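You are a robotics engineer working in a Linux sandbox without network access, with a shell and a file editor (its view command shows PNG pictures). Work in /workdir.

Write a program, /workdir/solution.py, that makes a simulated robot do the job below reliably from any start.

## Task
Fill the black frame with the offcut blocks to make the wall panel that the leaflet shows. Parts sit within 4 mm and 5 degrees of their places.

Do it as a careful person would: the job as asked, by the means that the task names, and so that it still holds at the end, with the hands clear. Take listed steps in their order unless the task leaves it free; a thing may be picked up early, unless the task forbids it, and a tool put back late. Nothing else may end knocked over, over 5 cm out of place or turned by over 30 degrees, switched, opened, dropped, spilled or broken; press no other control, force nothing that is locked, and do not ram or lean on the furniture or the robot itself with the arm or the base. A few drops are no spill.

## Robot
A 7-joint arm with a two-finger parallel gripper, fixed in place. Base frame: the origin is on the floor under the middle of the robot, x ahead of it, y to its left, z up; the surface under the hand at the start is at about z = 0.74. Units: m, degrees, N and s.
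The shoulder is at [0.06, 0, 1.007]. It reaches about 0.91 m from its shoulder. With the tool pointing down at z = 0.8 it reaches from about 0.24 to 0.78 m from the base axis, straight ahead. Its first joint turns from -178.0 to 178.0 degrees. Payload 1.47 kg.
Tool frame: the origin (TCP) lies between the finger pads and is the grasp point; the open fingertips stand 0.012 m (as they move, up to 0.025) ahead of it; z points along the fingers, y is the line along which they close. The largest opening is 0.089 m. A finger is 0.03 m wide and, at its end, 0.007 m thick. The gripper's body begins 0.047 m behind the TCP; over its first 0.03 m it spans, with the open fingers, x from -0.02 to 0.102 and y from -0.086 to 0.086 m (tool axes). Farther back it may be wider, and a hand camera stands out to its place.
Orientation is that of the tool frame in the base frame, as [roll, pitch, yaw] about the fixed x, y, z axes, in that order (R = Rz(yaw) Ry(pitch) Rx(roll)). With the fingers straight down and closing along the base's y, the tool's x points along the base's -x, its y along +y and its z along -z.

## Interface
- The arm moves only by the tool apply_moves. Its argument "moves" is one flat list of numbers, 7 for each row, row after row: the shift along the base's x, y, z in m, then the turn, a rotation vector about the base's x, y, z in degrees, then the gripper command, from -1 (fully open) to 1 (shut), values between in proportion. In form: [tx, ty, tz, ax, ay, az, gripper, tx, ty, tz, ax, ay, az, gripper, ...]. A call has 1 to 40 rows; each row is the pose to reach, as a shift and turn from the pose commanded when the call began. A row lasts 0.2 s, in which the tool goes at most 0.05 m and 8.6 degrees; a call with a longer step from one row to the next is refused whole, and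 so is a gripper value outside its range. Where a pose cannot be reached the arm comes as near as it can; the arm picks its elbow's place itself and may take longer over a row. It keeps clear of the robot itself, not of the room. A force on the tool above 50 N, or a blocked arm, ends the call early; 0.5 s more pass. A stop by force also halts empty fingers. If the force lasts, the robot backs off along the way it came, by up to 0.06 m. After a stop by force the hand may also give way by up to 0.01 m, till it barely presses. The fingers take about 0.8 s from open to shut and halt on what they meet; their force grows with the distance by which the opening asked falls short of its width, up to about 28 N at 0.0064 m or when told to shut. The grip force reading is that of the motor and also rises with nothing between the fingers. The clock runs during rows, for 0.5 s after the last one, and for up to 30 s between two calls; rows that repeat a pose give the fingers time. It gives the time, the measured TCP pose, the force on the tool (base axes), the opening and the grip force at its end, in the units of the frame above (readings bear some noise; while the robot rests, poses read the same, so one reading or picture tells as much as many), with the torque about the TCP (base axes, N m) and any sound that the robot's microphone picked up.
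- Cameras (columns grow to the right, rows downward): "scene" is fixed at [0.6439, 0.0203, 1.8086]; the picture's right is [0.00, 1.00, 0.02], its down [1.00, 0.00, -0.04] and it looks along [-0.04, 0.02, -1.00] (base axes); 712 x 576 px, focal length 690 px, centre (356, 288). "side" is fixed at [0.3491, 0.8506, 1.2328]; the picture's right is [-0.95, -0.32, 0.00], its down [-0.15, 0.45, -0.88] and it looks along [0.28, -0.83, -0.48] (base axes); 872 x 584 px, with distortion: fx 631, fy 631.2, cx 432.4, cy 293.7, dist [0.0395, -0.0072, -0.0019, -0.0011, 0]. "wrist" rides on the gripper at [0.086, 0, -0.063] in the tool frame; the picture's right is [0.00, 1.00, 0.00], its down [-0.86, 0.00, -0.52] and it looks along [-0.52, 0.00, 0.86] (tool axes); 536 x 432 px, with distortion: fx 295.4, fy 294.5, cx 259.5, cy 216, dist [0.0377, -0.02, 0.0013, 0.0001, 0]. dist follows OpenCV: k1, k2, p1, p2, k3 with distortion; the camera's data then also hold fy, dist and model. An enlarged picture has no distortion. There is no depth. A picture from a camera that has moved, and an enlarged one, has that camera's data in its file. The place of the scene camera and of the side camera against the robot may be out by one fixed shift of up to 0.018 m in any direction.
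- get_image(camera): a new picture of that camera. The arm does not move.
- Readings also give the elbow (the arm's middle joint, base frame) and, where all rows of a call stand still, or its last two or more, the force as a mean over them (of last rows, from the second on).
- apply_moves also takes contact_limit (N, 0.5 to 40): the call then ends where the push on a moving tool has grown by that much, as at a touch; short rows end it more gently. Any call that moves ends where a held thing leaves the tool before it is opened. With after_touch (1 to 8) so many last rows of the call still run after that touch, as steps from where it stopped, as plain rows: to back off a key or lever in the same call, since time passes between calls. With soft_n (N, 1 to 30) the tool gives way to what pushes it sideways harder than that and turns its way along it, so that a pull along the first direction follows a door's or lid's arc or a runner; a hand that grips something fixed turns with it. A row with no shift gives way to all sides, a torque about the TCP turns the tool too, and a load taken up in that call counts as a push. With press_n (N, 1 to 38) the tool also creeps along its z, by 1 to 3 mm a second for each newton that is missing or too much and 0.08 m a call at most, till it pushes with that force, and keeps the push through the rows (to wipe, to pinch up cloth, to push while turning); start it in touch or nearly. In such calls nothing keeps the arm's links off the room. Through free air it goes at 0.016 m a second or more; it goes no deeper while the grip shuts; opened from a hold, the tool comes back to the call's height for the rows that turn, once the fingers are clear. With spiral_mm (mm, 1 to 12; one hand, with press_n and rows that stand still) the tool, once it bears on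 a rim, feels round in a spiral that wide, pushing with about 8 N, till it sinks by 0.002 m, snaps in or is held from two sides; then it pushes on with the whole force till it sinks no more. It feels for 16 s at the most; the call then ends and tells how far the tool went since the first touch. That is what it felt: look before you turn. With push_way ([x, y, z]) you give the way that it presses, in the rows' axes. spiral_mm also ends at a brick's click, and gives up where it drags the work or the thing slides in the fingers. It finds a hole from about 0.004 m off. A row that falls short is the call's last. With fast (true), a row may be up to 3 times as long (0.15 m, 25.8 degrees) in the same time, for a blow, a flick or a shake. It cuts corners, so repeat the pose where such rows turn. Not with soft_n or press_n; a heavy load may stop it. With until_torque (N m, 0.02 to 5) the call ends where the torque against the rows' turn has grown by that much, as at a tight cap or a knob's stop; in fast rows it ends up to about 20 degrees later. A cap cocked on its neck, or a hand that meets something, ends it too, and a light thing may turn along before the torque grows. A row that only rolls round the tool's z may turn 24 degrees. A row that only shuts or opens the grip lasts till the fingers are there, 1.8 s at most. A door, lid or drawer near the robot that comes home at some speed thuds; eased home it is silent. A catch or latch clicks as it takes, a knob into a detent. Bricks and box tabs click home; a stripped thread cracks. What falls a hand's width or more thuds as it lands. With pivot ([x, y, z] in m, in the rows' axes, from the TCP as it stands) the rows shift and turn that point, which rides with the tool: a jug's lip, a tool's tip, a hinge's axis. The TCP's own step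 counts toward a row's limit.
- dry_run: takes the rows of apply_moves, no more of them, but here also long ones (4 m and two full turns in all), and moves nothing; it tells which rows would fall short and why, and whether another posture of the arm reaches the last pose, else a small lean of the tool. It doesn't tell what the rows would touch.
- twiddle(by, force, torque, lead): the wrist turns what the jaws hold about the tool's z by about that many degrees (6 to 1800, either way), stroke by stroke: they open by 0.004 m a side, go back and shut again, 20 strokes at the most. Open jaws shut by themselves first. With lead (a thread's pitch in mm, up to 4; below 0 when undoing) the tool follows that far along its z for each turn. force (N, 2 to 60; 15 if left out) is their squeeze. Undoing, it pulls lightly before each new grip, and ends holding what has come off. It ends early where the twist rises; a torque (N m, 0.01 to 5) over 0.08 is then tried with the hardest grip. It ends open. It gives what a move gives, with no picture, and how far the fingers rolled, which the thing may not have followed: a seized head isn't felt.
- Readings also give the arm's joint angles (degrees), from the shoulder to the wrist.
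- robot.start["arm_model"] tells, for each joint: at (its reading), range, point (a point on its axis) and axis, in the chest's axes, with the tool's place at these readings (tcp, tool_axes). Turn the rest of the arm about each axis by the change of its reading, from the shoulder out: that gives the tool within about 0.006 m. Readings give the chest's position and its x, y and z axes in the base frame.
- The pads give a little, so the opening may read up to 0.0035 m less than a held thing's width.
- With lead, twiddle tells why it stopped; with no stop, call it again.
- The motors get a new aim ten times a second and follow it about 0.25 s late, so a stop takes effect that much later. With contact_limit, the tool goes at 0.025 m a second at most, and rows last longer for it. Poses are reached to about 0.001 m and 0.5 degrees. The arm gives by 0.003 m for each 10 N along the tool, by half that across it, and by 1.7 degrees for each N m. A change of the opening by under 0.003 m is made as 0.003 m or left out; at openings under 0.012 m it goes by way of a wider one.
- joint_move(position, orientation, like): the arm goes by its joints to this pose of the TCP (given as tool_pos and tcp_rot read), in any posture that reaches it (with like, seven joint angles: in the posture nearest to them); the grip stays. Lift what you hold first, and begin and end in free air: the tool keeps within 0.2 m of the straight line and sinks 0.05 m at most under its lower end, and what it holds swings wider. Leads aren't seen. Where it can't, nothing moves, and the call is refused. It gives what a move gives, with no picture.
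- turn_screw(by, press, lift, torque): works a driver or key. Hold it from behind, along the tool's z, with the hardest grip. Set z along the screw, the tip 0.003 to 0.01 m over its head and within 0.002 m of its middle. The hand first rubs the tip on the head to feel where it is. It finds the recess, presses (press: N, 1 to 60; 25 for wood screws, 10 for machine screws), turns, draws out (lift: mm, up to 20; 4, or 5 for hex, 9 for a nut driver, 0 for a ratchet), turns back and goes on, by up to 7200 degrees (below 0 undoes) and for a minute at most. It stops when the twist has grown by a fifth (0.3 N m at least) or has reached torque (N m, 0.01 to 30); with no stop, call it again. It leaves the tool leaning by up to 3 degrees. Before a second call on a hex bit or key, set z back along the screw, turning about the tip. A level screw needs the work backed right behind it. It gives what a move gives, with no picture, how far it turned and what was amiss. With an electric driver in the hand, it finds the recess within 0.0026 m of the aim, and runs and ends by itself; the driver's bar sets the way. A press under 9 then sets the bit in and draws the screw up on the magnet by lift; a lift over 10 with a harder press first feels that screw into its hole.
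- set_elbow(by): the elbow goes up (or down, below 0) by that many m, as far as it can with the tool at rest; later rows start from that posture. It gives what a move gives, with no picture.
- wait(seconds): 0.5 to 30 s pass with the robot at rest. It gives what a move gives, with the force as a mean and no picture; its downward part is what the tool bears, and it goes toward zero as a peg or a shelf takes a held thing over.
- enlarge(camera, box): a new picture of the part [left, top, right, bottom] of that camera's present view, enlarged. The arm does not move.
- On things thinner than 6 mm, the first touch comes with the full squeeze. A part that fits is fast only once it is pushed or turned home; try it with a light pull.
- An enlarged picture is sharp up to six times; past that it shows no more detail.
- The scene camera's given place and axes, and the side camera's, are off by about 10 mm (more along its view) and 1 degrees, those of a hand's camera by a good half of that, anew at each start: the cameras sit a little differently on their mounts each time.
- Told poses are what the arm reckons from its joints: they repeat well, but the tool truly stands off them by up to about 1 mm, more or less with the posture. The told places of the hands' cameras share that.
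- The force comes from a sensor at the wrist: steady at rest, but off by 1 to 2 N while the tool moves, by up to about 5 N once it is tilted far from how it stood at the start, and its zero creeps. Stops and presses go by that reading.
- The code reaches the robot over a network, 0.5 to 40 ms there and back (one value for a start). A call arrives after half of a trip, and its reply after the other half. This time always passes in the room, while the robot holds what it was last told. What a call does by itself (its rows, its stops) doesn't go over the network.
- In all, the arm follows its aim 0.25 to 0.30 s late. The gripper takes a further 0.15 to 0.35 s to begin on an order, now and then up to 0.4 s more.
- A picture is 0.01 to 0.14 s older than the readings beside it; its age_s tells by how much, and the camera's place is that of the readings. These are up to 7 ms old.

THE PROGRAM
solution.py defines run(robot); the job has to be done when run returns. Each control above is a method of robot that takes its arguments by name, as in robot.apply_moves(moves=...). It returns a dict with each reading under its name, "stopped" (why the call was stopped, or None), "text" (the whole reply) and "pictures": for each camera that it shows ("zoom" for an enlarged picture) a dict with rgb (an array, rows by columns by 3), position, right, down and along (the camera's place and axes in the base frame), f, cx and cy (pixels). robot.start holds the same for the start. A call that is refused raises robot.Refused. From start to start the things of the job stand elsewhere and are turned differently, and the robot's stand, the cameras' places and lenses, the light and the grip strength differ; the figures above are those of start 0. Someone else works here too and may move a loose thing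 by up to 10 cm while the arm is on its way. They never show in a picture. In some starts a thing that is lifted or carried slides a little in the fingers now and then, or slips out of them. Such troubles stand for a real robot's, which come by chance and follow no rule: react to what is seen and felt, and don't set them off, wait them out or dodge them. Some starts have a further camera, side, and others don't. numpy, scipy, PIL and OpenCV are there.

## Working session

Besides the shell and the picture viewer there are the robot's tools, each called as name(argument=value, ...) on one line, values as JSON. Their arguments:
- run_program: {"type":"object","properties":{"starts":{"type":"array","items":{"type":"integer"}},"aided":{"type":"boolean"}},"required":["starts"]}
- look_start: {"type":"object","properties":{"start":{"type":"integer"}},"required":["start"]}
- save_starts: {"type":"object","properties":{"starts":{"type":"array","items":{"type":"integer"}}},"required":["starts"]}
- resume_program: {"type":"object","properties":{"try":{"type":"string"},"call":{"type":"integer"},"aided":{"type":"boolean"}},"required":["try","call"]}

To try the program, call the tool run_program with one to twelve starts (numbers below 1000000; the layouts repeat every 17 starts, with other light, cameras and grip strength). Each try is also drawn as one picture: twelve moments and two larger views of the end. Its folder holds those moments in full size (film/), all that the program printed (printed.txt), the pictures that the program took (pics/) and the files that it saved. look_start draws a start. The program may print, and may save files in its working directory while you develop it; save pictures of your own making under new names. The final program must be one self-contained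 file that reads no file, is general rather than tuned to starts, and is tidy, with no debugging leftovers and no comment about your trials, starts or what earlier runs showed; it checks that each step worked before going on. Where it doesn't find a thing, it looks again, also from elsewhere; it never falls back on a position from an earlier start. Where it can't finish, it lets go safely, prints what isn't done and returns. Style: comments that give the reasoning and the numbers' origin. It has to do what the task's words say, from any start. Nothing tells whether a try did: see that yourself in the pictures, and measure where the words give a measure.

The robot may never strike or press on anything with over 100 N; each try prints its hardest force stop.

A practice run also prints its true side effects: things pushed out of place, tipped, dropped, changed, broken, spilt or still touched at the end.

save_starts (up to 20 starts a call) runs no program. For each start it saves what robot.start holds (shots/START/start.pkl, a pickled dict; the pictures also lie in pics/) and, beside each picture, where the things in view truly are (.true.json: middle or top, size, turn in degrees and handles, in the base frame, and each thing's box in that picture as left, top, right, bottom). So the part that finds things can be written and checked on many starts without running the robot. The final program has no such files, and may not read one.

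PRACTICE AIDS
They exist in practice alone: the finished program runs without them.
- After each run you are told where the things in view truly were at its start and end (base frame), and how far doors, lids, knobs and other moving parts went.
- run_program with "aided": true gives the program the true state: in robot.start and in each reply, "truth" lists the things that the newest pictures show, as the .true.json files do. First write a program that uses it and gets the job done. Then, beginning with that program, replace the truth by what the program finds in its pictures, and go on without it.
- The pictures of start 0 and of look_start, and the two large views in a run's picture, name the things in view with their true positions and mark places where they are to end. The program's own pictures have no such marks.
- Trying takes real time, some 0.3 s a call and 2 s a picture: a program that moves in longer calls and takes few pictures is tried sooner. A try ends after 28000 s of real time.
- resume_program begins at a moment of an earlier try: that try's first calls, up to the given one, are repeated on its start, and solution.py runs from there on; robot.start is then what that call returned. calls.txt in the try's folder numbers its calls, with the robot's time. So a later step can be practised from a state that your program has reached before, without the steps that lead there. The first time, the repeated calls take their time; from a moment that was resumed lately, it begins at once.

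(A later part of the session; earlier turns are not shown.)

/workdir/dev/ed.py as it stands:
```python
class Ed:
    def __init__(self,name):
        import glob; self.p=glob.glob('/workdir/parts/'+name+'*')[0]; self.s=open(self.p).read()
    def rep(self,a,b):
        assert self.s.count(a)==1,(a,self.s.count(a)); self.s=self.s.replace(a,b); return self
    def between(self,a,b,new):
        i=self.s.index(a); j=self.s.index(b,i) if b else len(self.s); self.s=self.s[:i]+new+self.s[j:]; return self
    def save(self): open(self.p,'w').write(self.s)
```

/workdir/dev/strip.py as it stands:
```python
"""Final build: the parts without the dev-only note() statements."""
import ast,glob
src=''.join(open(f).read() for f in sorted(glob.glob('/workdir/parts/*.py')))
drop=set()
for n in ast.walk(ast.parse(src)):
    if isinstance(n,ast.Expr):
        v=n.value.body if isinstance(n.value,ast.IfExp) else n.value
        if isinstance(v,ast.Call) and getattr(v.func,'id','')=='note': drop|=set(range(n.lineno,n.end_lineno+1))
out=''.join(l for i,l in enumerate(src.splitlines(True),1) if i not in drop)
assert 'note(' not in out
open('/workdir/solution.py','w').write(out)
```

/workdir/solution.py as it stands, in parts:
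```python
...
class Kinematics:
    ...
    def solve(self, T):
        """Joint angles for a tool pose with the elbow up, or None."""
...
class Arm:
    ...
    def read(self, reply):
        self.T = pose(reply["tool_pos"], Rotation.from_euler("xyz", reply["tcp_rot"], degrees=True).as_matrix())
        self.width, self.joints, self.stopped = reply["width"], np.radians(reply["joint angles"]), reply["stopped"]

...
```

```bash
cd /workdir && cat parts/60_job.py | sed -n 1,340p
```

```text
# ------------------------------------------------------------------ the job

PATIENCE = 7   # rounds in a row that may pass without a further block laid


class Trouble(Exception):
    """Something is not as it was last seen, or a step did not work."""


class Job:
    def __init__(self, robot):
        self.arm = Arm(robot)
        self.camera = Camera(robot, self.arm)
        self.scene = self.drawing = None
        self.pieces, self.strays = [], []   # strays are blocks that the leaflet has no place for
        self.held = self.grasp = None       # the block in the hand, in the tool's axes, and its grasp
        self.off_centre = []                # how far to one side the held blocks have looked
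        self.round, self.views = 0, []      # the number of the present survey, and its views
        self.tint = np.zeros(3)             # colours of the blocks less those of the leaflet
        self.calibrated = self.all_matched = False

    def blocks(self, but=None):
        return [piece.block for piece in self.pieces if piece.block and piece is not but] + self.strays

    # ---- moving

    def hand(self, T, opening):
        return [box.carried_by(T) for box in finger_boxes(opening) + HAND_BODY + ([self.held] if self.held else [])]

    def can_pass(self, T):
        """Whether the arm reaches a pose in free air, with the hand clear of the leaflet."""
        boards = [self.scene.shunned] if self.scene else []
        return is_clear(self.hand(T, max(self.arm.opening, self.arm.width)), boards, 0.008) and self.arm.reaches(T)

    def can_work(self, T, opening, others, margin=0.0008):
        """Whether the hand fits at a pose down among the things; the margin is that of the fingers."""
        scene = self.scene
        things = [scene.table, scene.mat, scene.frame, scene.shunned] + others
        fingers, body = ([box.carried_by(T) for box in part] for part in (finger_boxes(opening), HAND_BODY))
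        return is_clear(fingers, things, margin) and is_clear(body, things, 0.005) and self.arm.reaches(T)

    def raised(self, T):
        """The pose, lifted where need be till the hand and its load pass 15 mm over everything.

        No higher than that, so that a block that slips out does not fall far.
        """
        safe = max([TABLE + MAT + THICK] + [top_of(block) for block in self.blocks()]) + 0.015
        boxes = self.hand(T, min(self.arm.opening, self.arm.width))
        return shifted(T, UP * max(0.0, safe - min(box.corners()[:, 2].min() for box in boxes)))

    def travel(self, goal, via=()):
        """Lift the hand clear and take it to a pose over the things.

        Where the straight way is barred, it goes by way of an upright pose: at either end, to keep
        a leaning wrist within its range, or nearer to the base, to get round the leaflet.
        """
        start, goal = self.raised(self.arm.aim), self.raised(goal)
        middle = (start[:3, 3] + goal[:3, 3]) / 2
        twists = [twist_and_lean(T)[0] for T in (start, goal)]
        places = [start[:3, 3], goal[:3, 3]] + [np.r_[unit(middle[:2]) * r, middle[2]] for r in (0.55, 0.45, 0.35)]
        routes = [[*map(self.raised, via), goal], [goal]]
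        routes += [[tool_down(place, azimuth(place) + twist), goal]
                   for place, twist in itertools.product(places, (np.mean(twists), *twists))]
        for route in routes:
            path = [self.raised(T) for A, B in zip([start] + route, route) for T in path_between(A, B, 0.03)]
            if all(self.can_pass(T) for T in path[1::2]):
                break
        else:
            raise Trouble("there is no free way for the hand")
        if not self.arm.follow(path_between(self.arm.aim, start, 0.015) + path + [goal]):
            raise Trouble(f"the arm stopped on its way ({self.arm.stopped})")

    def within_reach(self, T):
        """A pose for looking, drawn in toward the middle of the arm's reach till it can be taken."""
        for _ in range(30):
            if self.can_pass(T):
                break
            T = shifted(T, 0.02 * unit(np.array([0.45, 0, T[2, 3]]) - T[:3, 3]))
        return T

    def look_from(self, T):
        self.travel(self.within_reach(T))
        return self.camera.take(self.held)

    def straighten_up(self):
        """Bring the elbow back up where it has wandered; that swings the hand, so do it high up."""
        if abs(self.arm.joints[2]) > np.radians(35):
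            place = np.r_[unit(self.arm.T[:2, 3]) * 0.45, 1.05]
            T = tool_down(place, azimuth(place) + np.clip(twist_and_lean(self.arm.aim)[0], -TWIST, TWIST))
            self.travel(T)
            self.arm.unwind(T)

    # ---- looking

    def look_round(self):
        """Find the frame, the mat and the leaflet, and read the leaflet."""
        self.arm.unwind(tool_down((0.45, 0, 1.1), np.pi / 2))
        views = []
        for x, z in ((0.55, 1.17), (0.45, 1.2), (0.65, 1.12)):
            views += [self.look_from(tool_down((x, side * y, z), side * np.pi / 2))
                      for side, y in ((1, -0.1), (1, 0.2), (-1, 0.1), (-1, -0.2))]
            frame = search_frame(views, (0.2, -0.6), (1.0, 0.6))
            if frame:
                break
        else:
            raise Trouble("the frame is not to be seen")
        mat = find_mat(views, frame)
        self.read_leaflet(mat)
        self.scene = Scene(mat, frame, self.board())

    def board(self):
        """The leaflet's board; it is known against the camera, so its place gains by the calibration."""
        view, T = self.drawing
        return BOARD.carried_by(view.camera @ T)

    def read_leaflet(self, mat):
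        """The leaflet stands behind the mat.  Look at it from either side, and farther round if need be."""
        for shift, side in itertools.product((0, 0.2, -0.2, 0.4, -0.4), (-1, 1)):
            target = mat.centre + (0.27, shift, 0.12)
            self.straighten_up()
            view = self.look_from(self.camera.aimed(target + (-0.36, side * 0.22, 0.36), target))
            T = find_drawing(view)
            if T is not None:
                outline = view.project(to_world(T, CORNERS * (0.25, 0.16, 0) + (0.02, 0, 0)))
                close = self.camera.take(None, outline.min(axis=0), outline.max(axis=0))
                T, _ = fit_drawing(close, T)
                self.pieces, self.drawing = read_drawing(close, T), (close, np.linalg.inv(close.camera) @ T)
                if self.pieces:
                    return
        raise Trouble("the leaflet cannot be read")

    def along_mat(self, x, y, z, heading):
        """A tool pose over the mat: y runs along its length, and the heading counts from its depth."""
        mat = self.scene.mat
        T = level_pose(mat.centre, wrap(yaw_of(mat.T), np.pi / 2))
        return T @ tool_down((x, y, z), heading)

    def sweep(self):
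        """Views of the whole mat, out and back with the camera turned, so that it sees all from two sides."""
        self.straighten_up()
        self.arm.set_opening(WIDEST)
        half, views = self.scene.mat.size.max() / 2, []
        shift, height = ((0.0, 0.28), (0.05, 0.22), (-0.05, 0.25))[self.round % 3]
        for side, x in ((-1, 0.07), (1, -0.04)):
            for y in np.linspace(half - 0.03, 0.10 - half, 7):
                views.append(self.look_from(self.along_mat(x + shift, side * y, height, side * np.pi / 2)))
        return views

    def calibrate(self, views, least):
        """Find how the camera truly sits, from the frame and the plainest blocks seen from many places.

        With the right answer some 0.7 of the frame's outline is in its place, and the brass counts 0.6 or more.
        """
        scene = self.scene
        views = views + [self.look_from(self.along_mat(x, y, 0.12, np.radians(heading))) for x, y, heading in
                         ((-0.02, -0.17, 90), (0.03, -0.2, 0), (0.03, 0.2, 0), (-0.02, 0.17, -90))]
        # As yet, views from opposite sides may put the frame some 30 mm apart.
        reaches = (0.03, 0.025, 0.018, 0.012, 0.008) + COARSE
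        (frame,), _ = fit(views, [scene.frame], [Frame.LYING], reaches, calibrate=True)
        blocks = []
        for xy, yaw, top, length in top_faces(views[:-4], scene.area, TABLE + MAT + np.array([THIN, THICK]), 0.7):
            block = lying(xy, yaw, TABLE + MAT, length, top - TABLE - MAT)
            if block.gap(scene.mat) < 0.001 and is_clear([block], blocks + [frame, scene.board], 0):
                blocks.append(block)
        things, _ = fit(views, [frame] + blocks, [Frame.SHADED] + [Block.FLAT] * len(blocks), COARSE, calibrate=True)
        frame, side = things[0], hanger_side(views, things[0])
        note("calibrated", side, agreement(frame.outline(views, 0.002, []), 0.001))
        if abs(side) < 0.25 or agreement(frame.outline(views, 0.002, []), 0.001) < least:
            self.camera.mount.correct(-self.camera.mount.error)
            self.pieces = []   # the next survey begins afresh
            raise Trouble("the views do not agree on the frame and its hanger")
        scene.frame = frame if side > 0 else Frame(nudged(frame.T, (0, 0, 0, 0, 0, np.pi)), frame.size)
        scene.mat, scene.board, self.calibrated = find_mat(views[:-4], frame), self.board(), True

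    def move_frame(self, frame):
        """Take a new place of the frame, and of the blocks that lie in it."""
        change = frame.T @ np.linalg.inv(self.scene.frame.T)
        for piece in self.pieces:
            if self.is_done(piece):
                piece.block = piece.block.carried_by(change)
        self.scene.frame = frame

    def refind_frame(self, views):
        old, loose = self.scene.frame, [p.block for p in self.pieces if p.block and not self.is_done(p)]
        frame = search_frame(views, old.centre - 0.33, old.centre + 0.33, loose + [self.scene.board])
        if frame is None:
            raise Trouble("the frame is not to be seen")
        yaw = yaw_of(old.T) + wrap(yaw_of(frame.T) - yaw_of(old.T), np.pi)
        self.move_frame(Frame(level_pose(frame.centre, yaw), old.size))
        self.move_frame(fit(views, [self.scene.frame], [Frame.LYING], COARSE[2:], self.blocks())[0][0])

    def seated(self, piece, x, y, thickness):
        """The piece's block on the frame's floor, at a place in the frame's axes."""
        T = self.scene.frame.T
        return lying(to_world(T, (x, y, 0))[:2], yaw_of(T), top_of(self.scene.floor), piece.length, thickness, Seated)

    def looks_bare(self, piece, block, views):
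        """Whether a place has the colour of the frame's floor rather than that of the piece's block."""
        steepest = sorted(showing(views, block), key=lambda view: -unit(view.eye - block.centre)[2])[:3]
        colour = self.scene.colour(steepest, block, self.blocks())
        # Grey wood in the shade of thick rows comes near the floor's colour, hence the factor.
        return np.linalg.norm(colour - self.tint - piece.colour) > 1.4 * np.linalg.norm(colour - BARE)

    def confirm(self, piece, views):
        """The piece's block where it was last seen, or else in its place in the frame; or None."""
        guesses = [(self.seated(piece, piece.x, piece.y, piece.size[2]), 0.52)]
        if piece.block:
            guesses.insert(0, (piece.block, 0.4 if self.is_done(piece) else 0.45))
        for guess, least in guesses:
            others = self.blocks(but=piece)
            block, rating = guess.refit(views, others, COARSE[2:])
            note("known", str(piece), least, rating, self.looks_bare(piece, block, views), block, guess) if (rating < 0.55) == (guess is piece.block) else None
            # An empty gap has edges all round as well, which rate up to 0.55.
            empty = isinstance(block, Seated) and rating < 0.65 and self.looks_bare(piece, block, views)
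            if rating > least and not empty and is_clear([block], others, -0.006):
                return block
        return None

    def take_stock(self, views):
        """Check the known blocks against the views, and search for the rest."""
        self.strays = []
        for piece in self.pieces:
            piece.block = self.confirm(piece, views)
        # A laid block that no longer shows may be hidden under a dropped one.
        unseen = [piece for piece in self.pieces if piece.was_laid and piece.block is None]
        for piece in unseen:
            piece.block = self.seated(piece, piece.x, piece.y, piece.size[2])
        blocks = self.with_missing(views)
        gone = [piece for piece in unseen if not any(lies_on(block, piece.block) for block in blocks)]
        for piece in gone:
            piece.block = None
        self.share_out(self.with_missing(views) if gone else blocks, views)

    def with_missing(self, views):
        """The known blocks, and those that a search finds of the sizes still missing."""
        blocks, wanted = self.blocks(), [piece.size for piece in self.pieces if piece.block is None]
        # A thick block looks much the same on its side, where it lies only after a mishap.
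        blocks += self.scene.search(views, blocks, wanted, (Block, OnSide, OnEnd) if self.round else (Block,))
        if not blocks:
            raise Trouble("no block is to be seen")
        return blocks

    def share_out(self, blocks, views):
        """Give each piece the block of its size whose colour suits it best."""
        colours = np.array([self.scene.colour(views, block, blocks) for block in blocks])
        printed = np.array([piece.colour for piece in self.pieces])
        if not self.all_matched:
            self.tint = np.nanmean(colours, axis=0) - printed.mean(axis=0)
        apart = np.nan_to_num(np.linalg.norm(colours - self.tint - printed[:, None], axis=2), nan=1.0)
        if self.all_matched:   # the light differs from place to place, so a known block keeps its piece
            own = np.array([[block is piece.block for block in blocks] for piece in self.pieces])
            covered = [any(lies_on(other, block) for other in blocks) for block in blocks]
            apart = np.where(own.any(axis=0) & covered, ~own, apart / (1 + own))
        sizes = np.array([block.proper().size for block in blocks])
        misfit = np.array([np.linalg.norm(sizes - piece.size, axis=1) > 0.005 for piece in self.pieces])
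        cost = np.minimum(apart + misfit, 0.4)   # a block's own colour lies within about 0.2 of the print
        pairs = {i: j for i, j in zip(*optimize.linear_sum_assignment(cost ** 2)) if cost[i, j] < 0.4}
        note("colours", np.array([apart[i, j] for i, j in pairs.items()]))
        for i, piece in enumerate(self.pieces):
            piece.block = blocks[pairs[i]] if i in pairs else None
            if self.is_done(piece):
                piece.block = Seated(piece.block.T, piece.block.size)
        spare = [block for j, block in enumerate(blocks) if j not in pairs.values()]
        self.strays = [block for block in spare if block.rating(views, []) > 0.6]
        if len(pairs) == len(self.pieces) and not self.all_matched:
            self.tint, self.all_matched = np.mean([colours[j] - printed[i] for i, j in pairs.items()], axis=0), True

    def survey(self):
        """See afresh where everything lies."""
        if not self.pieces:
            self.look_round()
        self.views = self.sweep()
        self.refind_frame(self.views)
        if not self.calibrated:
            self.calibrate(self.views, 0.6 - 0.05 * min(self.round, 3))   # in poor light, less may have to do
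        self.take_stock(self.views)
        note("stock", self)

    def is_done(self, piece):
        """Whether its block lies on the floor of its channel, near its place.

        Along the row 5 mm will do: the blocks that follow push it home, and a full row leaves
        each only 1 mm either way.
        """
        block, scene = piece.block, self.scene
        if block is None or not block.proper().flat:
            return False
        off = math.dist(to_local(scene.frame.T, block.centre)[:2], (piece.x, piece.y))
        return scene.in_channel(block) and abs(block.gap(scene.floor)) < 0.001 and off < 0.0052

    # ---- picking up

    def is_free(self, block, grasp, others):
        """Whether the hand can get at a block in this way, lift it, and set it down flat elsewhere."""
        T = block.T @ grasp.on_block
        level = Box(nudged(block.T, (0, 0, -block.size[2], 0, 0, 0)), (0.5, 0.5, block.size[2]))
        return (self.can_work(T, grasp.opening, others + [level]) and self.can_work(T, grasp.width, others + [level])
                and self.can_work(backed_off(T, HOVER / 2), grasp.opening, others)
                and self.can_pass(self.raised(backed_off(T, HOVER))) and self.can_pass(shifted(T, UP * 0.06)))

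    def choose_grasp(self, block, others, heading=0.0, plain=False):
        """The plainest grasp that is free, or None; of the two ways round, the one that turns the hand less."""
        def turning(grasp):
            return grasp.cost + 0.01 * abs(twist_and_lean(block.T @ grasp.on_block)[0] - heading)

        ways = sorted([Grasp(block, 0), Grasp(block, 2)] if plain else grasps(block), key=turning)
        return next((grasp for grasp in ways if self.is_free(block, grasp, others)), None)

    def approach(self, piece, heading):
        """Bring the open hand over the piece's block and measure it from there; gives the grasp."""
        others = self.blocks(but=piece)
        for _ in range(3):
            grasp = self.choose_grasp(piece.block, others, heading)
            if grasp is None:
                break
            self.arm.opening = grasp.opening
            self.travel(backed_off(piece.block.T @ grasp.on_block, HOVER))
            view = self.camera.take()
            # One view tells little of how a block leans, so those of the survey help with that.
            block, _ = piece.block.refit([view] if piece.block.flat else [view] + self.views, others)
            note("look", block.rating([view], others), block, piece.block)
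            if block.rating([view], others) < 0.5:
                piece.block = None
                raise Trouble(f"{piece} is no longer where it was")
            piece.block = block
            if self.is_free(block, grasp, others):
                return grasp
        raise Trouble(f"there is no way to take hold of {piece}")

    def pick(self, piece, heading):
        """Take the piece's block from where it lies."""
        arm, grasp = self.arm, self.approach(piece, heading)
        block, piece.block = piece.block, None   # should this fail, it is searched for afresh
        T = block.T @ grasp.on_block
        arm.move(backed_off(T, (arm.T[2, 3] - T[2, 3]) / -T[2, 2]))
        if not arm.feel(T):
            raise Trouble(f"the fingers met something on the way down to {piece}")
        arm.set_opening(grasp.width - 0.012)   # well short of its width, for the full force
```

```bash
cd /workdir && cat parts/60_job.py | sed -n 340,670p
```

```text
        arm.set_opening(grasp.width - 0.012)   # well short of its width, for the full force
        if abs(arm.width - grasp.width) > 0.003:   # a thick block that lies the other way up is 4 to 6 mm off
            raise Trouble(f"the fingers did not close on {piece}")
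        self.held, self.grasp = between_pads(block.proper().carried_by(np.linalg.inv(arm.T))), grasp
        note("held", arm.width, grasp.cost, self.held)

    def holding(self):
        """Whether the block is still there; empty fingers close 12 mm further."""
        return self.held is not None and self.arm.width > self.grasp.width - 0.006

    # ---- setting down

    def see_held(self, view):
        """Measure how the block sits in the fingers; False where the view does not show that."""
        if not self.holding():
            raise Trouble("a block slipped from the fingers")
        # It can slide along the pads, most likely downward, and swing a little between them.
        across = np.abs(self.held.T[1, :3])
        spread = np.r_[0.005 - 0.0035 * across, FIXED + 0.03 * across, FIXED]
        view.held, block, rating = [], self.held.carried_by(view.tool), 0.0
        # The farther guesses are for a block that was moved just before the fingers closed on it.
        ways = [(0.8, -UP * slide) for slide in (0, 0.004, 0.008)]
        ways += [(0.55, block.T[:3, across[:2].argmin()] * side * k * 0.007) for k in range(1, 9) for side in (-1, 1)]
        tips = to_world(view.tool, (0, 0, tip_length(self.arm.width)))
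        for enough, guess in [(enough, block.carried_by(pose(way))) for enough, way in ways]:
            if rating < enough and guess.distance(tips) < FINGER / 2 - 0.003:
                (guess,), _ = fit([view], [guess], [spread], COARSE)
                block, rating = max((block, rating), (guess, guess.rating([view], [])), key=lambda pair: pair[1])
        view.held = [block]
        note("in hand", rating, block.carried_by(np.linalg.inv(view.tool)).centre[1] * 1000, block.carried_by(np.linalg.inv(view.tool)), self.held)
        if rating < 0.45:
            return False
        # The pads centre every block alike, so the median of all its sideways places is the best.
        self.held = block.carried_by(np.linalg.inv(view.tool))
        self.off_centre.append(self.held.centre[1])
        self.held.T[1, 3] = np.median(self.off_centre)
        return True

    def tool_for(self, T):
        """The tool pose that puts the held block at T."""
        return T @ np.linalg.inv(self.held.T)

    def letting_go(self, block):
        """The tool pose from which the held block is let go, to lie where the given one does.

        A toppled one is set on an edge, 6 degrees past its balance, and sinks flat from there.
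        """
        T, axis = self.tool_for(block.T), self.grasp.upright
        if axis == 2:
            return T
        to_hand = np.eye(3)[axis] * -np.sign(self.held.T[2, axis])
        edge = block.T @ pose(-(to_hand + UP) * block.size / 2)
        angle = np.arctan2(block.size[axis] / 2 - BEVEL, block.size[2] / 2) - np.radians(6)
        return edge @ pose(rotation=turn(np.cross(to_hand, UP) * angle)) @ np.linalg.inv(edge) @ T

    def height_over(self, level):
        return self.held.carried_by(self.arm.T).corners()[:, 2].min() - level

    def release(self):
        """Let go and lift the fingers clear; gives the block as it was left."""
        block = self.held.carried_by(self.arm.T)
        self.arm.set_opening(self.grasp.width + 0.010)
        self.held = None
        self.arm.move(self.raised(backed_off(self.arm.aim, HOVER)), 0.015)
        return block

    def free_place(self, taken):
        """The held block at the nearest place on the mat where it can be set down, and then taken plainly."""
        scene, others, here = self.scene, self.blocks() + taken, self.arm.T
        spots = Ground(*scene.area, 0.015).points(TABLE + MAT + 0.01).reshape(-1, 3)
        room = np.min([thing.distance(spots) for thing in others + [scene.frame]], axis=0)
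        spots = spots[(room > WIDTH / 2 + 0.012) & (scene.mat.distance(spots - UP * 0.01) < 0.001)]
        along = yaw_of(scene.mat.T) + np.arange(8) * np.pi / 4
        for spot, yaw in sorted(itertools.product(spots, along), key=lambda way: math.dist(way[0], here[:3, 3])
                                + 0.03 * abs(wrap(way[1] - yaw_of(here)))):
            block = lying(spot[:2], yaw, TABLE + MAT, *self.held.size[::2])
            on_mat = np.all(np.abs(to_local(scene.mat.T, block.corners())[:, :2]) < scene.mat.size[:2] / 2 - 0.005)
            if on_mat and is_clear([block], others + [scene.frame], 0.012):
                T = self.letting_go(block)
                if (self.can_work(T, self.grasp.opening, others) and self.can_pass(self.raised(backed_off(T, HOVER)))
                        and self.can_pass(self.raised(T)) and self.choose_grasp(block, others, plain=True)):
                    return block
        raise Trouble("there is no free place on the mat")

    def set_aside(self, *taken):
        """Lay the held block flat on a free part of the mat, outside the given boxes; gives the block."""
        self.travel(self.arm.aim)
        self.see_held(self.camera.take(self.held))
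        taken = list(taken)
        for _ in range(5):
            place = self.free_place(taken)
            self.travel(self.letting_go(place))
            seen = self.see_held(self.camera.take(self.held))
            self.travel(self.letting_go(place))
            self.arm.feel(shifted(self.letting_go(place), -UP * 0.006), slow=0.016)
            note("aside", self.height_over(TABLE + MAT) * 1000, np.degrees(tilt_of(self.arm.T)), place)
            if self.height_over(TABLE + MAT) < (0.004 if seen else 0.008):
                self.release()
                return place
            taken.append(Box(place.T, place.size + (0.03, 0.03, 0)))   # something has been put there
        raise Trouble("there is no free place on the mat")

    def row_start(self, row):
        """The end (-1 or 1 along the frame's x) from which a row is filled.

        The camera must be on that side, to see the joint, and the last joint allows only some headings.
        Where it allows both, a row that is begun goes on from the same end.
        """
        frame = self.scene.frame.T
        places = [frame @ pose((x, row_middle(row), 0.03)) for x in (-0.12, 0.12)]

        def strain(end):
            heading = yaw_of(frame) + (np.pi if end < 0 else 0)
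            return max(abs(twist_and_lean(tool_down(T[:3, 3], heading))[0]) for T in places)

        begun = [np.sign(piece.x) for piece in self.pieces if piece.row == row and self.is_done(piece)
                 and abs(piece.x) + piece.length / 2 > ROW_UNITS * UNIT / 2 - 0.001]
        return min((-1, 1), key=lambda end: (strain(end) > TWIST, end not in begun, strain(end)))

    def beside(self, piece, side):
        """The piece next to this one toward an end of the row, or None at the rim."""
        joint = piece.x + side * piece.length / 2
        return next((other for other in self.pieces if other.row == piece.row
                     and abs(other.x - side * other.length / 2 - joint) < 0.001), None)

    def limit(self, piece, side):
        """How far toward an end of the row the piece's middle can go (along the frame's x), or None."""
        other = self.beside(piece, side)
        if other is None:
            return side * (INSIDE[0] - piece.length) / 2
        if self.is_done(other):
            return to_local(self.scene.frame.T, other.block.centre)[0] - side * (other.length + piece.length) / 2
        return None

    def seat(self, piece, end):
        """Where the block comes down, and how far it is pushed toward the row's start before it goes in.

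        A row has 2 mm to spare.  Each block comes down clear of the last and pushes the row up
        against the rim, so that all the spare room is left for the row's last block.
        """
        back, front = self.limit(piece, end), self.limit(piece, -end)
        if back is None:
            x, push = piece.x, 0.0
        elif self.beside(piece, -end) and front is not None:   # a gap between two blocks
            x, push = (back + front) / 2, 0.0
        elif self.beside(piece, end) is None:
            x, push = back - end * 0.002, 0.0
        else:
            x, push = back - end * 0.0025, 0.0035 + max(0.0, end * (piece.x - back) + 0.001)
        T = self.seated(piece, x, piece.y, self.held.size[2]).T
        return nudged(T, (0, 0, 0, 0, 0, np.pi if end < 0 else 0)), push

    def see_frame(self, view):
        """Measure the frame in a close view; gives whether the view also tells its place along the rows."""
        (frame,), doubt = fit([view], [self.scene.frame], [Frame.NUDGED], COARSE[1:], self.blocks())
        share = agreement(frame.edges([view], 0.0015, self.blocks()), 0.0008)
        note("frame", share, doubt[0][[0, 1, 5]] * 1000, frame, self.scene.frame)
        if share < 0.4:
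            raise Trouble("the frame is no longer where it was")
        self.move_frame(Frame(shifted(frame.T, UP * (self.scene.frame.centre - frame.centre)), frame.size))
        return doubt[0, 0] < 0.0008

    def see_place(self, view, piece, end):
        """Measure the piece's channel, and the block or the rim that it is to lie against."""
        rim_shows, other = self.see_frame(view), self.beside(piece, end)
        if other and self.is_done(other):
            block, rating = other.block.refit([view], self.blocks(but=other), COARSE[2:])
            note("neighbour", rating, block, other.block)
            other.block = block
            if rating < 0.4 or not self.is_done(other):
                raise Trouble(f"{other} is no longer in its place")
        elif not rim_shows:
            raise Trouble("the frame is no longer where it was")

    def way_in(self, piece, seat):
        """From beyond the frame's ends, the held block comes in along its own row.

        One that slipped into another channel, beside a laid row, would be hard to get out again.
        """
        frame, half = self.scene.frame.T, FRAME_SIZE[0] / 2
        x = to_local(frame, self.held.carried_by(self.arm.T).centre)[0]
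        return [self.tool_for(shifted(seat, frame[:3, 0] * (np.sign(x) * half - piece.x)))] if abs(x) > half else []

    def line_up(self, piece, end):
        """Bring the held block over its place by sight; False where it sits too badly in the fingers."""
        for _ in range(3):
            seat = self.seat(piece, end)[0]
            self.travel(self.tool_for(seat), self.way_in(piece, seat))
            view = self.camera.take(self.held)
            if not self.see_held(view) or abs(self.held.centre[0]) > 0.012:
                return False
            self.see_place(view, piece, end)
            T = self.tool_for(self.seat(piece, end)[0])
            if not self.can_work(T, WIDTH + 0.010, self.blocks(), margin=-0.002):
                return False
            miss = np.linalg.inv(T) @ self.arm.T
            if np.linalg.norm(miss[:2, 3]) < 0.005 and np.linalg.norm(turn_of(miss[:3, :3])) < np.radians(3):
                break
        return True

    def lower_in(self, piece, end, aside):
        """Lower the held block into its channel; False where it comes to rest on something else."""
        arm, (seat, push) = self.arm, self.seat(piece, end)
        T, way = self.tool_for(nudged(seat, (0, aside, 0, 0, 0, 0))), seat[:3, 0]
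        arm.move(shifted(T, UP * (arm.aim[2, 3] - T[2, 3])))
        if not arm.feel(shifted(T, UP * (DEPTH + 0.003)), slow=0.008):
            note("blocked", self.height_over(top_of(self.scene.floor)) * 1000, arm.force)
            return False
        if push:   # the arm is soft sideways, some 1.5 N a millimetre, so a little too far does no harm
            arm.move(shifted(T, UP * (DEPTH + 0.003) + way * push), 0.0016)
            note("pushed", push * 1000, arm.force, to_local(seat, self.held.carried_by(arm.T).centre) * 1000)
        # With 8 N the block's bevel slides off a rib that it meets.
        arm.feel(shifted(T, way * max(0.0, push - 0.0007) - UP * 0.0025), limit=8.0, slow=0.02)
        note("down", self.height_over(top_of(self.scene.floor)) * 1000, arm.force, to_local(seat, self.held.carried_by(arm.T).centre) * 1000)
        return self.holding() and self.height_over(top_of(self.scene.floor)) < 0.0025

    def place(self, piece, end):
        """Set the held block into its place; False where it sits too badly in the fingers for that."""
        for aside in (0, 0.0012, -0.0012, 0.0024, -0.0024):   # the channel leaves 1 mm to either side
            if not self.line_up(piece, end):
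                return False
            if self.lower_in(piece, end, aside):
                block = self.release()
                x = to_local(self.scene.frame.T, block.centre)[0]
                self.check_placed(piece, self.seated(piece, x, piece.y, block.size[2]))
                return True
            note("again")
        raise Trouble(f"{piece} does not go into its place")

    def check_placed(self, piece, block):
        view, piece.block = self.camera.take(), block
        self.see_frame(view)
        piece.block, rating = piece.block.refit([view], self.blocks(but=piece), COARSE[2:])
        note("placed", rating, (to_local(self.scene.frame.T, piece.block.centre)[:2] - (piece.x, piece.y)) * 1000,
             np.degrees(wrap(yaw_of(piece.block.T) - yaw_of(self.scene.frame.T), np.pi)))
        if rating < 0.4 or not self.is_done(piece):
            raise Trouble(f"{piece} did not stay in its place")
        piece.was_laid = True

    # ---- the whole

    def left(self):
        return [piece for piece in self.pieces if not self.is_done(piece)]

    def in_the_way(self):
        """The piece whose block lies highest on the frame or on another block, or None."""
        things = self.blocks() + [self.scene.frame]
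        on_top = [piece for piece in self.left()
                  if piece.block and any(lies_on(piece.block, thing) for thing in things)]
        return max(on_top, key=lambda piece: top_of(piece.block), default=None)

    def next_piece(self):
        """Thin rows first, as the leaflet says, each from its start; gives the piece and that end."""
        row = min(self.left(), key=lambda piece: (not piece.thin, piece.row)).row
        end = self.row_start(row)
        return max((piece for piece in self.left() if piece.row == row), key=lambda piece: piece.x * end), end

    def make_room(self, piece):
        """While other blocks leave no way to take hold of a piece's block, set the nearest that can go aside."""
        def can_go(other):
            return self.choose_grasp(other.block, self.blocks(but=other)) is not None

        block = piece.block
        while not can_go(piece) and self.choose_grasp(block, self.strays):
            close = [other for other in self.pieces
                     if other is not piece and other.block and other.block.gap(block) < 0.04]
            other = next(filter(can_go, sorted(close, key=lambda other: other.block.gap(block))), None)
            if other is None:
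                return
            note("room", str(other))
            self.pick(other, 0.0)
            other.block = self.set_aside(Box(block.T, block.size + (0.2, 0.2, 0)))

    def lay_next(self):
        """Move one block: into its place if it is due and can be held plainly, else aside."""
        due, end = self.next_piece()
        piece = self.in_the_way() or due
        if piece.block is None:
            raise Trouble(f"{piece} is not to be seen")
        note("lay", str(piece), end)
        self.straighten_up()
        self.make_room(piece)
        frame = self.scene.frame
        self.pick(piece, wrap(yaw_of(frame.T) + (np.pi if end < 0 else 0) - azimuth(frame.centre)))
        if not (piece is due and self.grasp.plain and self.place(piece, end)):
            piece.block = self.set_aside()

    def free_hand(self):
        """After a setback: lay down what is held, and lift the open hand well clear."""
        arm = self.arm
        arm.set_opening(arm.opening)   # time for the fingers to close, if the block has gone
        if self.holding():
            try:
                self.set_aside()
            except Trouble:
                if self.holding():   # wherever it is, lower it till it rests on something
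                    arm.feel(shifted(arm.aim, -UP * self.height_over(TABLE)))
        self.held = None
        arm.set_opening(max(arm.opening, arm.width + 0.012, WIDTH + 0.010))
        arm.move(shifted(backed_off(arm.aim, 0.03), UP * max(0.0, TABLE + 0.11 - arm.aim[2, 3])), 0.015)

    def build(self):
        """Survey, lay the thin rows, survey, lay the thick rows, survey; a setback costs a further round."""
        most, idle = 0, 0
        while idle < PATIENCE:
            try:
                self.survey()
                if not self.left():
                    return
                thin = self.next_piece()[0].thin
                for _ in range(2 * len(self.pieces)):
                    if any(piece.thin == thin for piece in self.left()):
                        self.lay_next()
            except (Trouble, self.arm.robot.Refused) as trouble:
                print(f"Setback: {trouble}.")
                self.free_hand()
            laid = len(self.pieces) - len(self.left())
            most, idle = max(most, laid), 0 if laid > most else idle + 1
            self.round += 1


def run(robot):
    job = Job(robot)
    job.build()
    if not job.pieces:
        print("Not done: the frame or the leaflet was not found, so no block has been laid.")
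    for piece in job.left():
        print(f"Not done: {piece}.")
```

```bash
cd /workdir && cat parts/00_head.py parts/15_kit.py parts/20_arm.py; cat build.sh
```

```text
"""Fill the black frame with the offcut blocks, as the leaflet shows.

All measuring is done with the hand camera.  The program
  1. finds the frame, the mat and the leaflet, and reads each block's place, size and colour from the leaflet;
  2. sweeps the mat, finds how the camera truly sits, and fits a bevelled box to every block;
  3. lays the thin rows and then the thick ones, each row from one end.  A block is measured where it lies,
     in the fingers (in one picture with its channel), and again after the fingers have let go.
     One that can only be taken awkwardly is first set down on the mat and taken afresh;
  4. sweeps the mat again, and ends when it sees every block in its place.

Whatever is not as expected (a block moved or slipped, a stop of the arm) raises Trouble: the hand is
freed, and a new sweep from other places tells how things stand now.

Lengths are in m and angles in radians; poses are 4 x 4 matrices in the base frame unless told otherwise.
"""

import itertools
import math

import cv2
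import numpy as np
from scipy import ndimage, optimize
from scipy.spatial.transform import Rotation


# ------------------------------------------------------------------ the kit

TABLE = 0.740            # height of the table, as the robot's description gives it
MAT = 0.012              # thickness of the green mat
UNIT = 0.024             # every length on the leaflet is a multiple of this
LENGTHS = (0.048, 0.072, 0.096, 0.120)
WIDTH = 0.036            # of every block
THIN, THICK = 0.017, 0.031   # blocks are within 1 mm of these
BEVEL = 0.0015           # on all edges of a block

# The frame's own axes: x along the rows (to the right on the leaflet), y toward the hanger.
FRAME_SIZE = np.array([0.314, 0.222, 0.016])
INSIDE = np.array([0.290, 0.198])   # 2 mm longer than a row
CHANNEL, PITCH = 0.038, 0.040       # width of a row's channel, and from row to row: the ribs are 2 mm
DEPTH = 0.007                       # from the rim down to the floor; the ribs are 1.5 mm lower
ROW_COUNT, ROW_UNITS = 5, 12


# ------------------------------------------------------------------ the arm

WIDEST = 0.089           # largest opening
FINGER = 0.030           # width of a finger
TWIST = np.radians(150)  # a turn of the hand that the last joint allows with room to spare
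ROW_STEP, ROW_TURN, ROWS = 0.04, np.radians(8), 40   # a little under the limits of a row


def tip_length(opening):
    """How far the fingertips stand ahead of the TCP.

    They swing on an arc: 25 mm at the most (near 18 mm opening) and 12 mm when fully open.
    """
    return 0.025 - 0.013 * ((opening - 0.018) / (WIDEST - 0.018)) ** 2


def finger_boxes(opening):
    """The fingers in the tool frame: 7 mm thick at their ends and thicker toward the knuckles."""
    tip, inner = tip_length(opening), opening / 2
    parts = ((0.008, tip - 0.005, tip), (0.014, tip - 0.040, tip - 0.005), (0.040, -0.050, tip - 0.040))
    return [box_between((-FINGER / 2, side * inner, back), (FINGER / 2, side * (inner + thick), front))
            for side in (-1, 1) for thick, back, front in parts]


# Gripper body, hand camera with its bracket, and wrist in the tool frame.
HAND_BODY = [box_between((-0.025, -0.086, -0.080), (0.025, 0.086, -0.047)),
             box_between((-0.050, -0.070, -0.150), (0.045, 0.070, -0.080)),
             box_between((0.0, -0.020, -0.120), (0.104, 0.020, -0.047)),
             box_between((-0.060, -0.060, -0.330), (0.060, 0.060, -0.150))]


def tool_down(position, heading):
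    """Tool pose with the fingers straight down and its x (the camera's side) toward the heading."""
    return pose(position, turn(UP * heading) @ np.diag([1.0, -1.0, -1.0]))


def backed_off(T, distance):
    return nudged(T, (0, 0, -distance, 0, 0, 0))


def shifted(T, shift):
    return pose(T[:3, 3] + shift, T[:3, :3])


def azimuth(position):
    return np.arctan2(position[1], position[0])


def twist_and_lean(T):
    """A tool orientation as a turn from the radial direction and a lean from straight down.

    The turn is, but for its sign, the last joint's angle, so it must never pass 180 degrees.
    """
    axis = np.cross(-UP, T[:3, 2])
    lean = unit(axis) * np.arctan2(np.linalg.norm(axis), -T[2, 2])
    return wrap(yaw_of(turn(-lean) @ T[:3, :3]) - azimuth(T[:3, 3])), lean


def path_between(A, B, step=ROW_STEP):
    """Poses along the straight line from A to B, turning the way that the last joint allows."""
    (twist_a, lean_a), (twist_b, lean_b) = twist_and_lean(A), twist_and_lean(B)
    way = B[:3, 3] - A[:3, 3]
    count = max(1, int(np.ceil(np.linalg.norm(way) / step)))
    while True:
        poses = []
        for s in np.arange(count + 1) / count:
            p = A[:3, 3] + s * way
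            T = tool_down(p, azimuth(p) + twist_a + s * (twist_b - twist_a))
            poses.append(pose(p, turn(lean_a + s * (lean_b - lean_a)) @ T[:3, :3]))
        cosine = min((np.sum(a[:3, :3] * b[:3, :3]) - 1) / 2 for a, b in zip(poses, poses[1:]))
        if cosine >= np.cos(ROW_TURN):
            return poses[1:]
        count += 1 + count // 8


class Kinematics:
    """The arm's model, to tell beforehand which poses it reaches with room to spare."""

    # Joint ranges in degrees with the elbow up: short of the stops, of the stretched elbow
    # (joint 4 near 26) and of the straight wrist (joint 6 at 0).
    LOW = np.radians([-170, -110, -1, 32, -100, 25, -160])
    HIGH = np.radians([170, 112, 1, 178, 100, 150, 160])

    def __init__(self, start):
        model = start["arm_model"]
        chest = pose(start["chest position"], np.array(start["chest axes"]).T)
        self.at = np.radians(model["at"])
        self.points = to_world(chest, model["point"])
        self.axes = unit(np.array(model["axis"]) @ chest[:3, :3].T)
        self.tool = chest @ pose(model["tcp"], Rotation.from_matrix(np.array(model["tool_axes"]).T).as_matrix())

    def forward(self, q):
        T, points, axes = np.eye(4), [], []
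        for point, axis, angle in zip(self.points, self.axes, q - self.at):
            points.append(to_world(T, point))
            axes.append(T[:3, :3] @ axis)
            R = turn(axis * angle)
            T = T @ pose(point - R @ point, R)
        return T @ self.tool, np.array(points), np.array(axes)

    def solve(self, T):
        """Joint angles for a tool pose with the elbow up, or None."""
        q = np.array([azimuth(T[:3, 3]), 0.3, 0.0, 1.8, 0.0, 1.0, -twist_and_lean(T)[0]])
        for _ in range(40):
            now, points, axes = self.forward(q)
            error = np.r_[T[:3, 3] - now[:3, 3], 0.3 * turn_of(T[:3, :3] @ now[:3, :3].T)]
            if np.linalg.norm(error) < 3e-4:
                return q
            J = np.vstack([np.cross(axes, now[:3, 3] - points).T, 0.3 * axes.T])
            J[:, 2] = 0
            step = J.T @ np.linalg.solve(J @ J.T + 1e-5 * np.eye(6), error)
            moved = np.clip(q + step * min(1.0, 0.4 / np.abs(step).max()), self.LOW, self.HIGH)
            if np.abs(moved - q).max() < 1e-4:
                break
            q = moved
        return None


class Arm:
    """Moves to absolute poses, and keeps the newest readings."""

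    def __init__(self, robot):
        self.robot = robot
        self.kinematics = Kinematics(robot.start)
        self.read(robot.start)
        self.aim, self.samples = self.T.copy(), 1
        self.opening = WIDEST

    def read(self, reply):
        self.T = pose(reply["tool_pos"], Rotation.from_euler("xyz", reply["tcp_rot"], degrees=True).as_matrix())
        self.width, self.joints, self.stopped = reply["width"], np.radians(reply["joint angles"]), reply["stopped"]

    def reaches(self, T):
        return self.kinematics.solve(T) is not None

    def follow(self, poses, **options):
        """Run through the poses; False if the arm stopped or fell short on the way."""
        for first in range(0, len(poses), ROWS):
            part = poses[first:first + ROWS]
            rows = [np.r_[T[:3, 3] - self.aim[:3, 3], np.degrees(turn_of(T[:3, :3] @ self.aim[:3, :3].T)),
                          1 - 2 * self.opening / WIDEST] for T in part]
            self.read(self.robot.apply_moves(moves=np.concatenate(rows).tolist(), **options))
            miss = np.linalg.inv(part[-1]) @ self.T
            miss = np.r_[miss[:3, 3], turn_of(miss[:3, :3])]
            if self.stopped or np.linalg.norm(miss[:3]) > 0.004 or np.linalg.norm(miss[3:]) > 0.04:
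                self.aim, self.samples = self.T.copy(), 1
                return False
            # Rows count from the commanded pose, which is never told.  The tool comes to rest
            # some 0.4 mm about it, so the mean of the last few misses keeps track of it.
            moved = np.linalg.norm(part[-1][:3, 3] - self.aim[:3, 3]) > 0.002
            self.samples = min(self.samples + moved, 6)
            self.aim = nudged(part[-1], miss * moved / self.samples)
        return True

    def move(self, goal, step=ROW_STEP):
        """Go to the goal on a straight line, and come to rest there."""
        return self.follow(path_between(self.aim, goal, step) + [goal])

    def feel(self, goal, limit=4.0, slow=0.0):
        """Go toward the goal till the tool meets something (then False), the last stretch at half pace."""
        way = goal[:3, 3] - self.aim[:3, 3]
        slowing = shifted(goal, -unit(way) * min(slow, np.linalg.norm(way)))
        poses = path_between(self.aim, slowing, 0.005) + (path_between(slowing, goal, 0.002) if slow else [])
        return self.follow(poses, contact_limit=limit)

    def set_opening(self, opening):
        self.opening = float(np.clip(opening, 0, WIDEST))
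        self.follow([self.aim] * 3)

    def unwind(self, T):
        """Go by the joints to a pose in free air, into the elbow-up posture that all plans assume."""
        angles = Rotation.from_matrix(T[:3, :3]).as_euler("xyz", degrees=True)
        self.read(self.robot.joint_move(position=T[:3, 3].tolist(), orientation=angles.tolist(),
                                        like=np.degrees(self.kinematics.solve(T)).tolist()))
        self.aim, self.samples = self.T.copy(), 1
#!/bin/sh
# dev build (with logging) by default; "final" strips the note() calls
cd /workdir
if [ "$1" = final ]; then python3 dev/strip.py; else cat parts/*.py dev/tail.py > solution.py; fi
python3 -c "import ast;ast.parse(open('/workdir/solution.py').read())"
```

```bash
cd /workdir && grep -n -i -B3 -A6 "no way" runs/030_start123*/printed.txt | cut -c1-260 | head -40; grep -n -B2 -A2 "joint_move" runs/030_start123*/calls.txt | cut -c1-330 | head -60
```

```text
5-Setback: the arm stopped on its way (TEST DROP).
6-Setback: the arm stopped on its way (stopped in row 7: the held thing left the tool; the commanded pose is now the measured one).
7-Setback: the arm stopped on its way (TEST DROP).
8:Setback: it found no way there; nothing moved.
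9-Setback: the arm stopped on its way (TEST DROP).
1-1 0.1 s get_image
2:2 5.5 s joint_move
3-3 7.7 s apply_moves
4-4 7.7 s enlarge
--
63-63 116.3 s enlarge
64-64 119.0 s apply_moves
65:65 120.8 s joint_move
66-66 124.9 s apply_moves
67-67 124.9 s enlarge
--
212-212 373.4 s enlarge
213-213 395.3 s apply_moves
214:214 397.3 s joint_move
215-215 404.3 s apply_moves
216-216 404.3 s enlarge
--
228-228 425.4 s enlarge
229-229 427.9 s apply_moves
230:230 429.4 s joint_move
231-231 433.3 s apply_moves
232-232 433.4 s enlarge
--
371-371 672.8 s apply_moves
372-372 675.2 s apply_moves
373:373 676.7 s joint_move
374-374 678.5 s apply_moves
375-375 680.9 s apply_moves
--
441-441 775.5 s enlarge
442-442 784.7 s apply_moves
443:443 786.2 s joint_move
444-444 793.3 s apply_moves
445-445 793.3 s enlarge
--
626-626 1124.8 s apply_moves
627-627 1126.1 s apply_moves
628:628 1130.0 s joint_move
629-629 1131.2 s apply_moves
630-630 1137.2 s apply_moves
```

```bash
cd /workdir && python3 - <<'EOF'
import sys
sys.path.insert(0,'dev')
from ed import Ed
Ed('20_arm').rep('''        """Go by the joints to a pose in free air, into the elbow-up posture that all plans assume."""
        angles = Rotation.from_matrix(T[:3, :3]).as_euler("xyz", degrees=True)
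        self.read(self.robot.joint_move(position=T[:3, 3].tolist(), orientation=angles.tolist(),
                                        like=np.degrees(self.kinematics.solve(T)).tolist()))
        self.aim, self.samples = self.T.copy(), 1
''','''        """Go by the joints to a pose in free air, into the elbow-up posture that all plans assume."""
        angles = Rotation.from_matrix(T[:3, :3]).as_euler("xyz", degrees=True)
        try:
            self.read(self.robot.joint_move(position=T[:3, 3].tolist(), orientation=angles.tolist(),
                                            like=np.degrees(self.kinematics.solve(T)).tolist()))
        except self.robot.Refused:
            return   # nothing has moved; the work goes on in this posture, and each move checks where it ends
        self.aim, self.samples = self.T.copy(), 1
''').save()
EOF
./build.sh final && python3 dev/lint.py; wc -l solution.py; grep -n "note(\|truth\|TEST" solution.py; cp -r parts /tmp/parts_v13; cp solution.py /tmp/solution_v13.py; md5sum solution.py
```

```text
used once: ['__str__', 'run']
attrs never read: set()
1853 lines; long: []
[]
1853 solution.py
0f39ce210fc70586c237ab1ef884d872  solution.py
```

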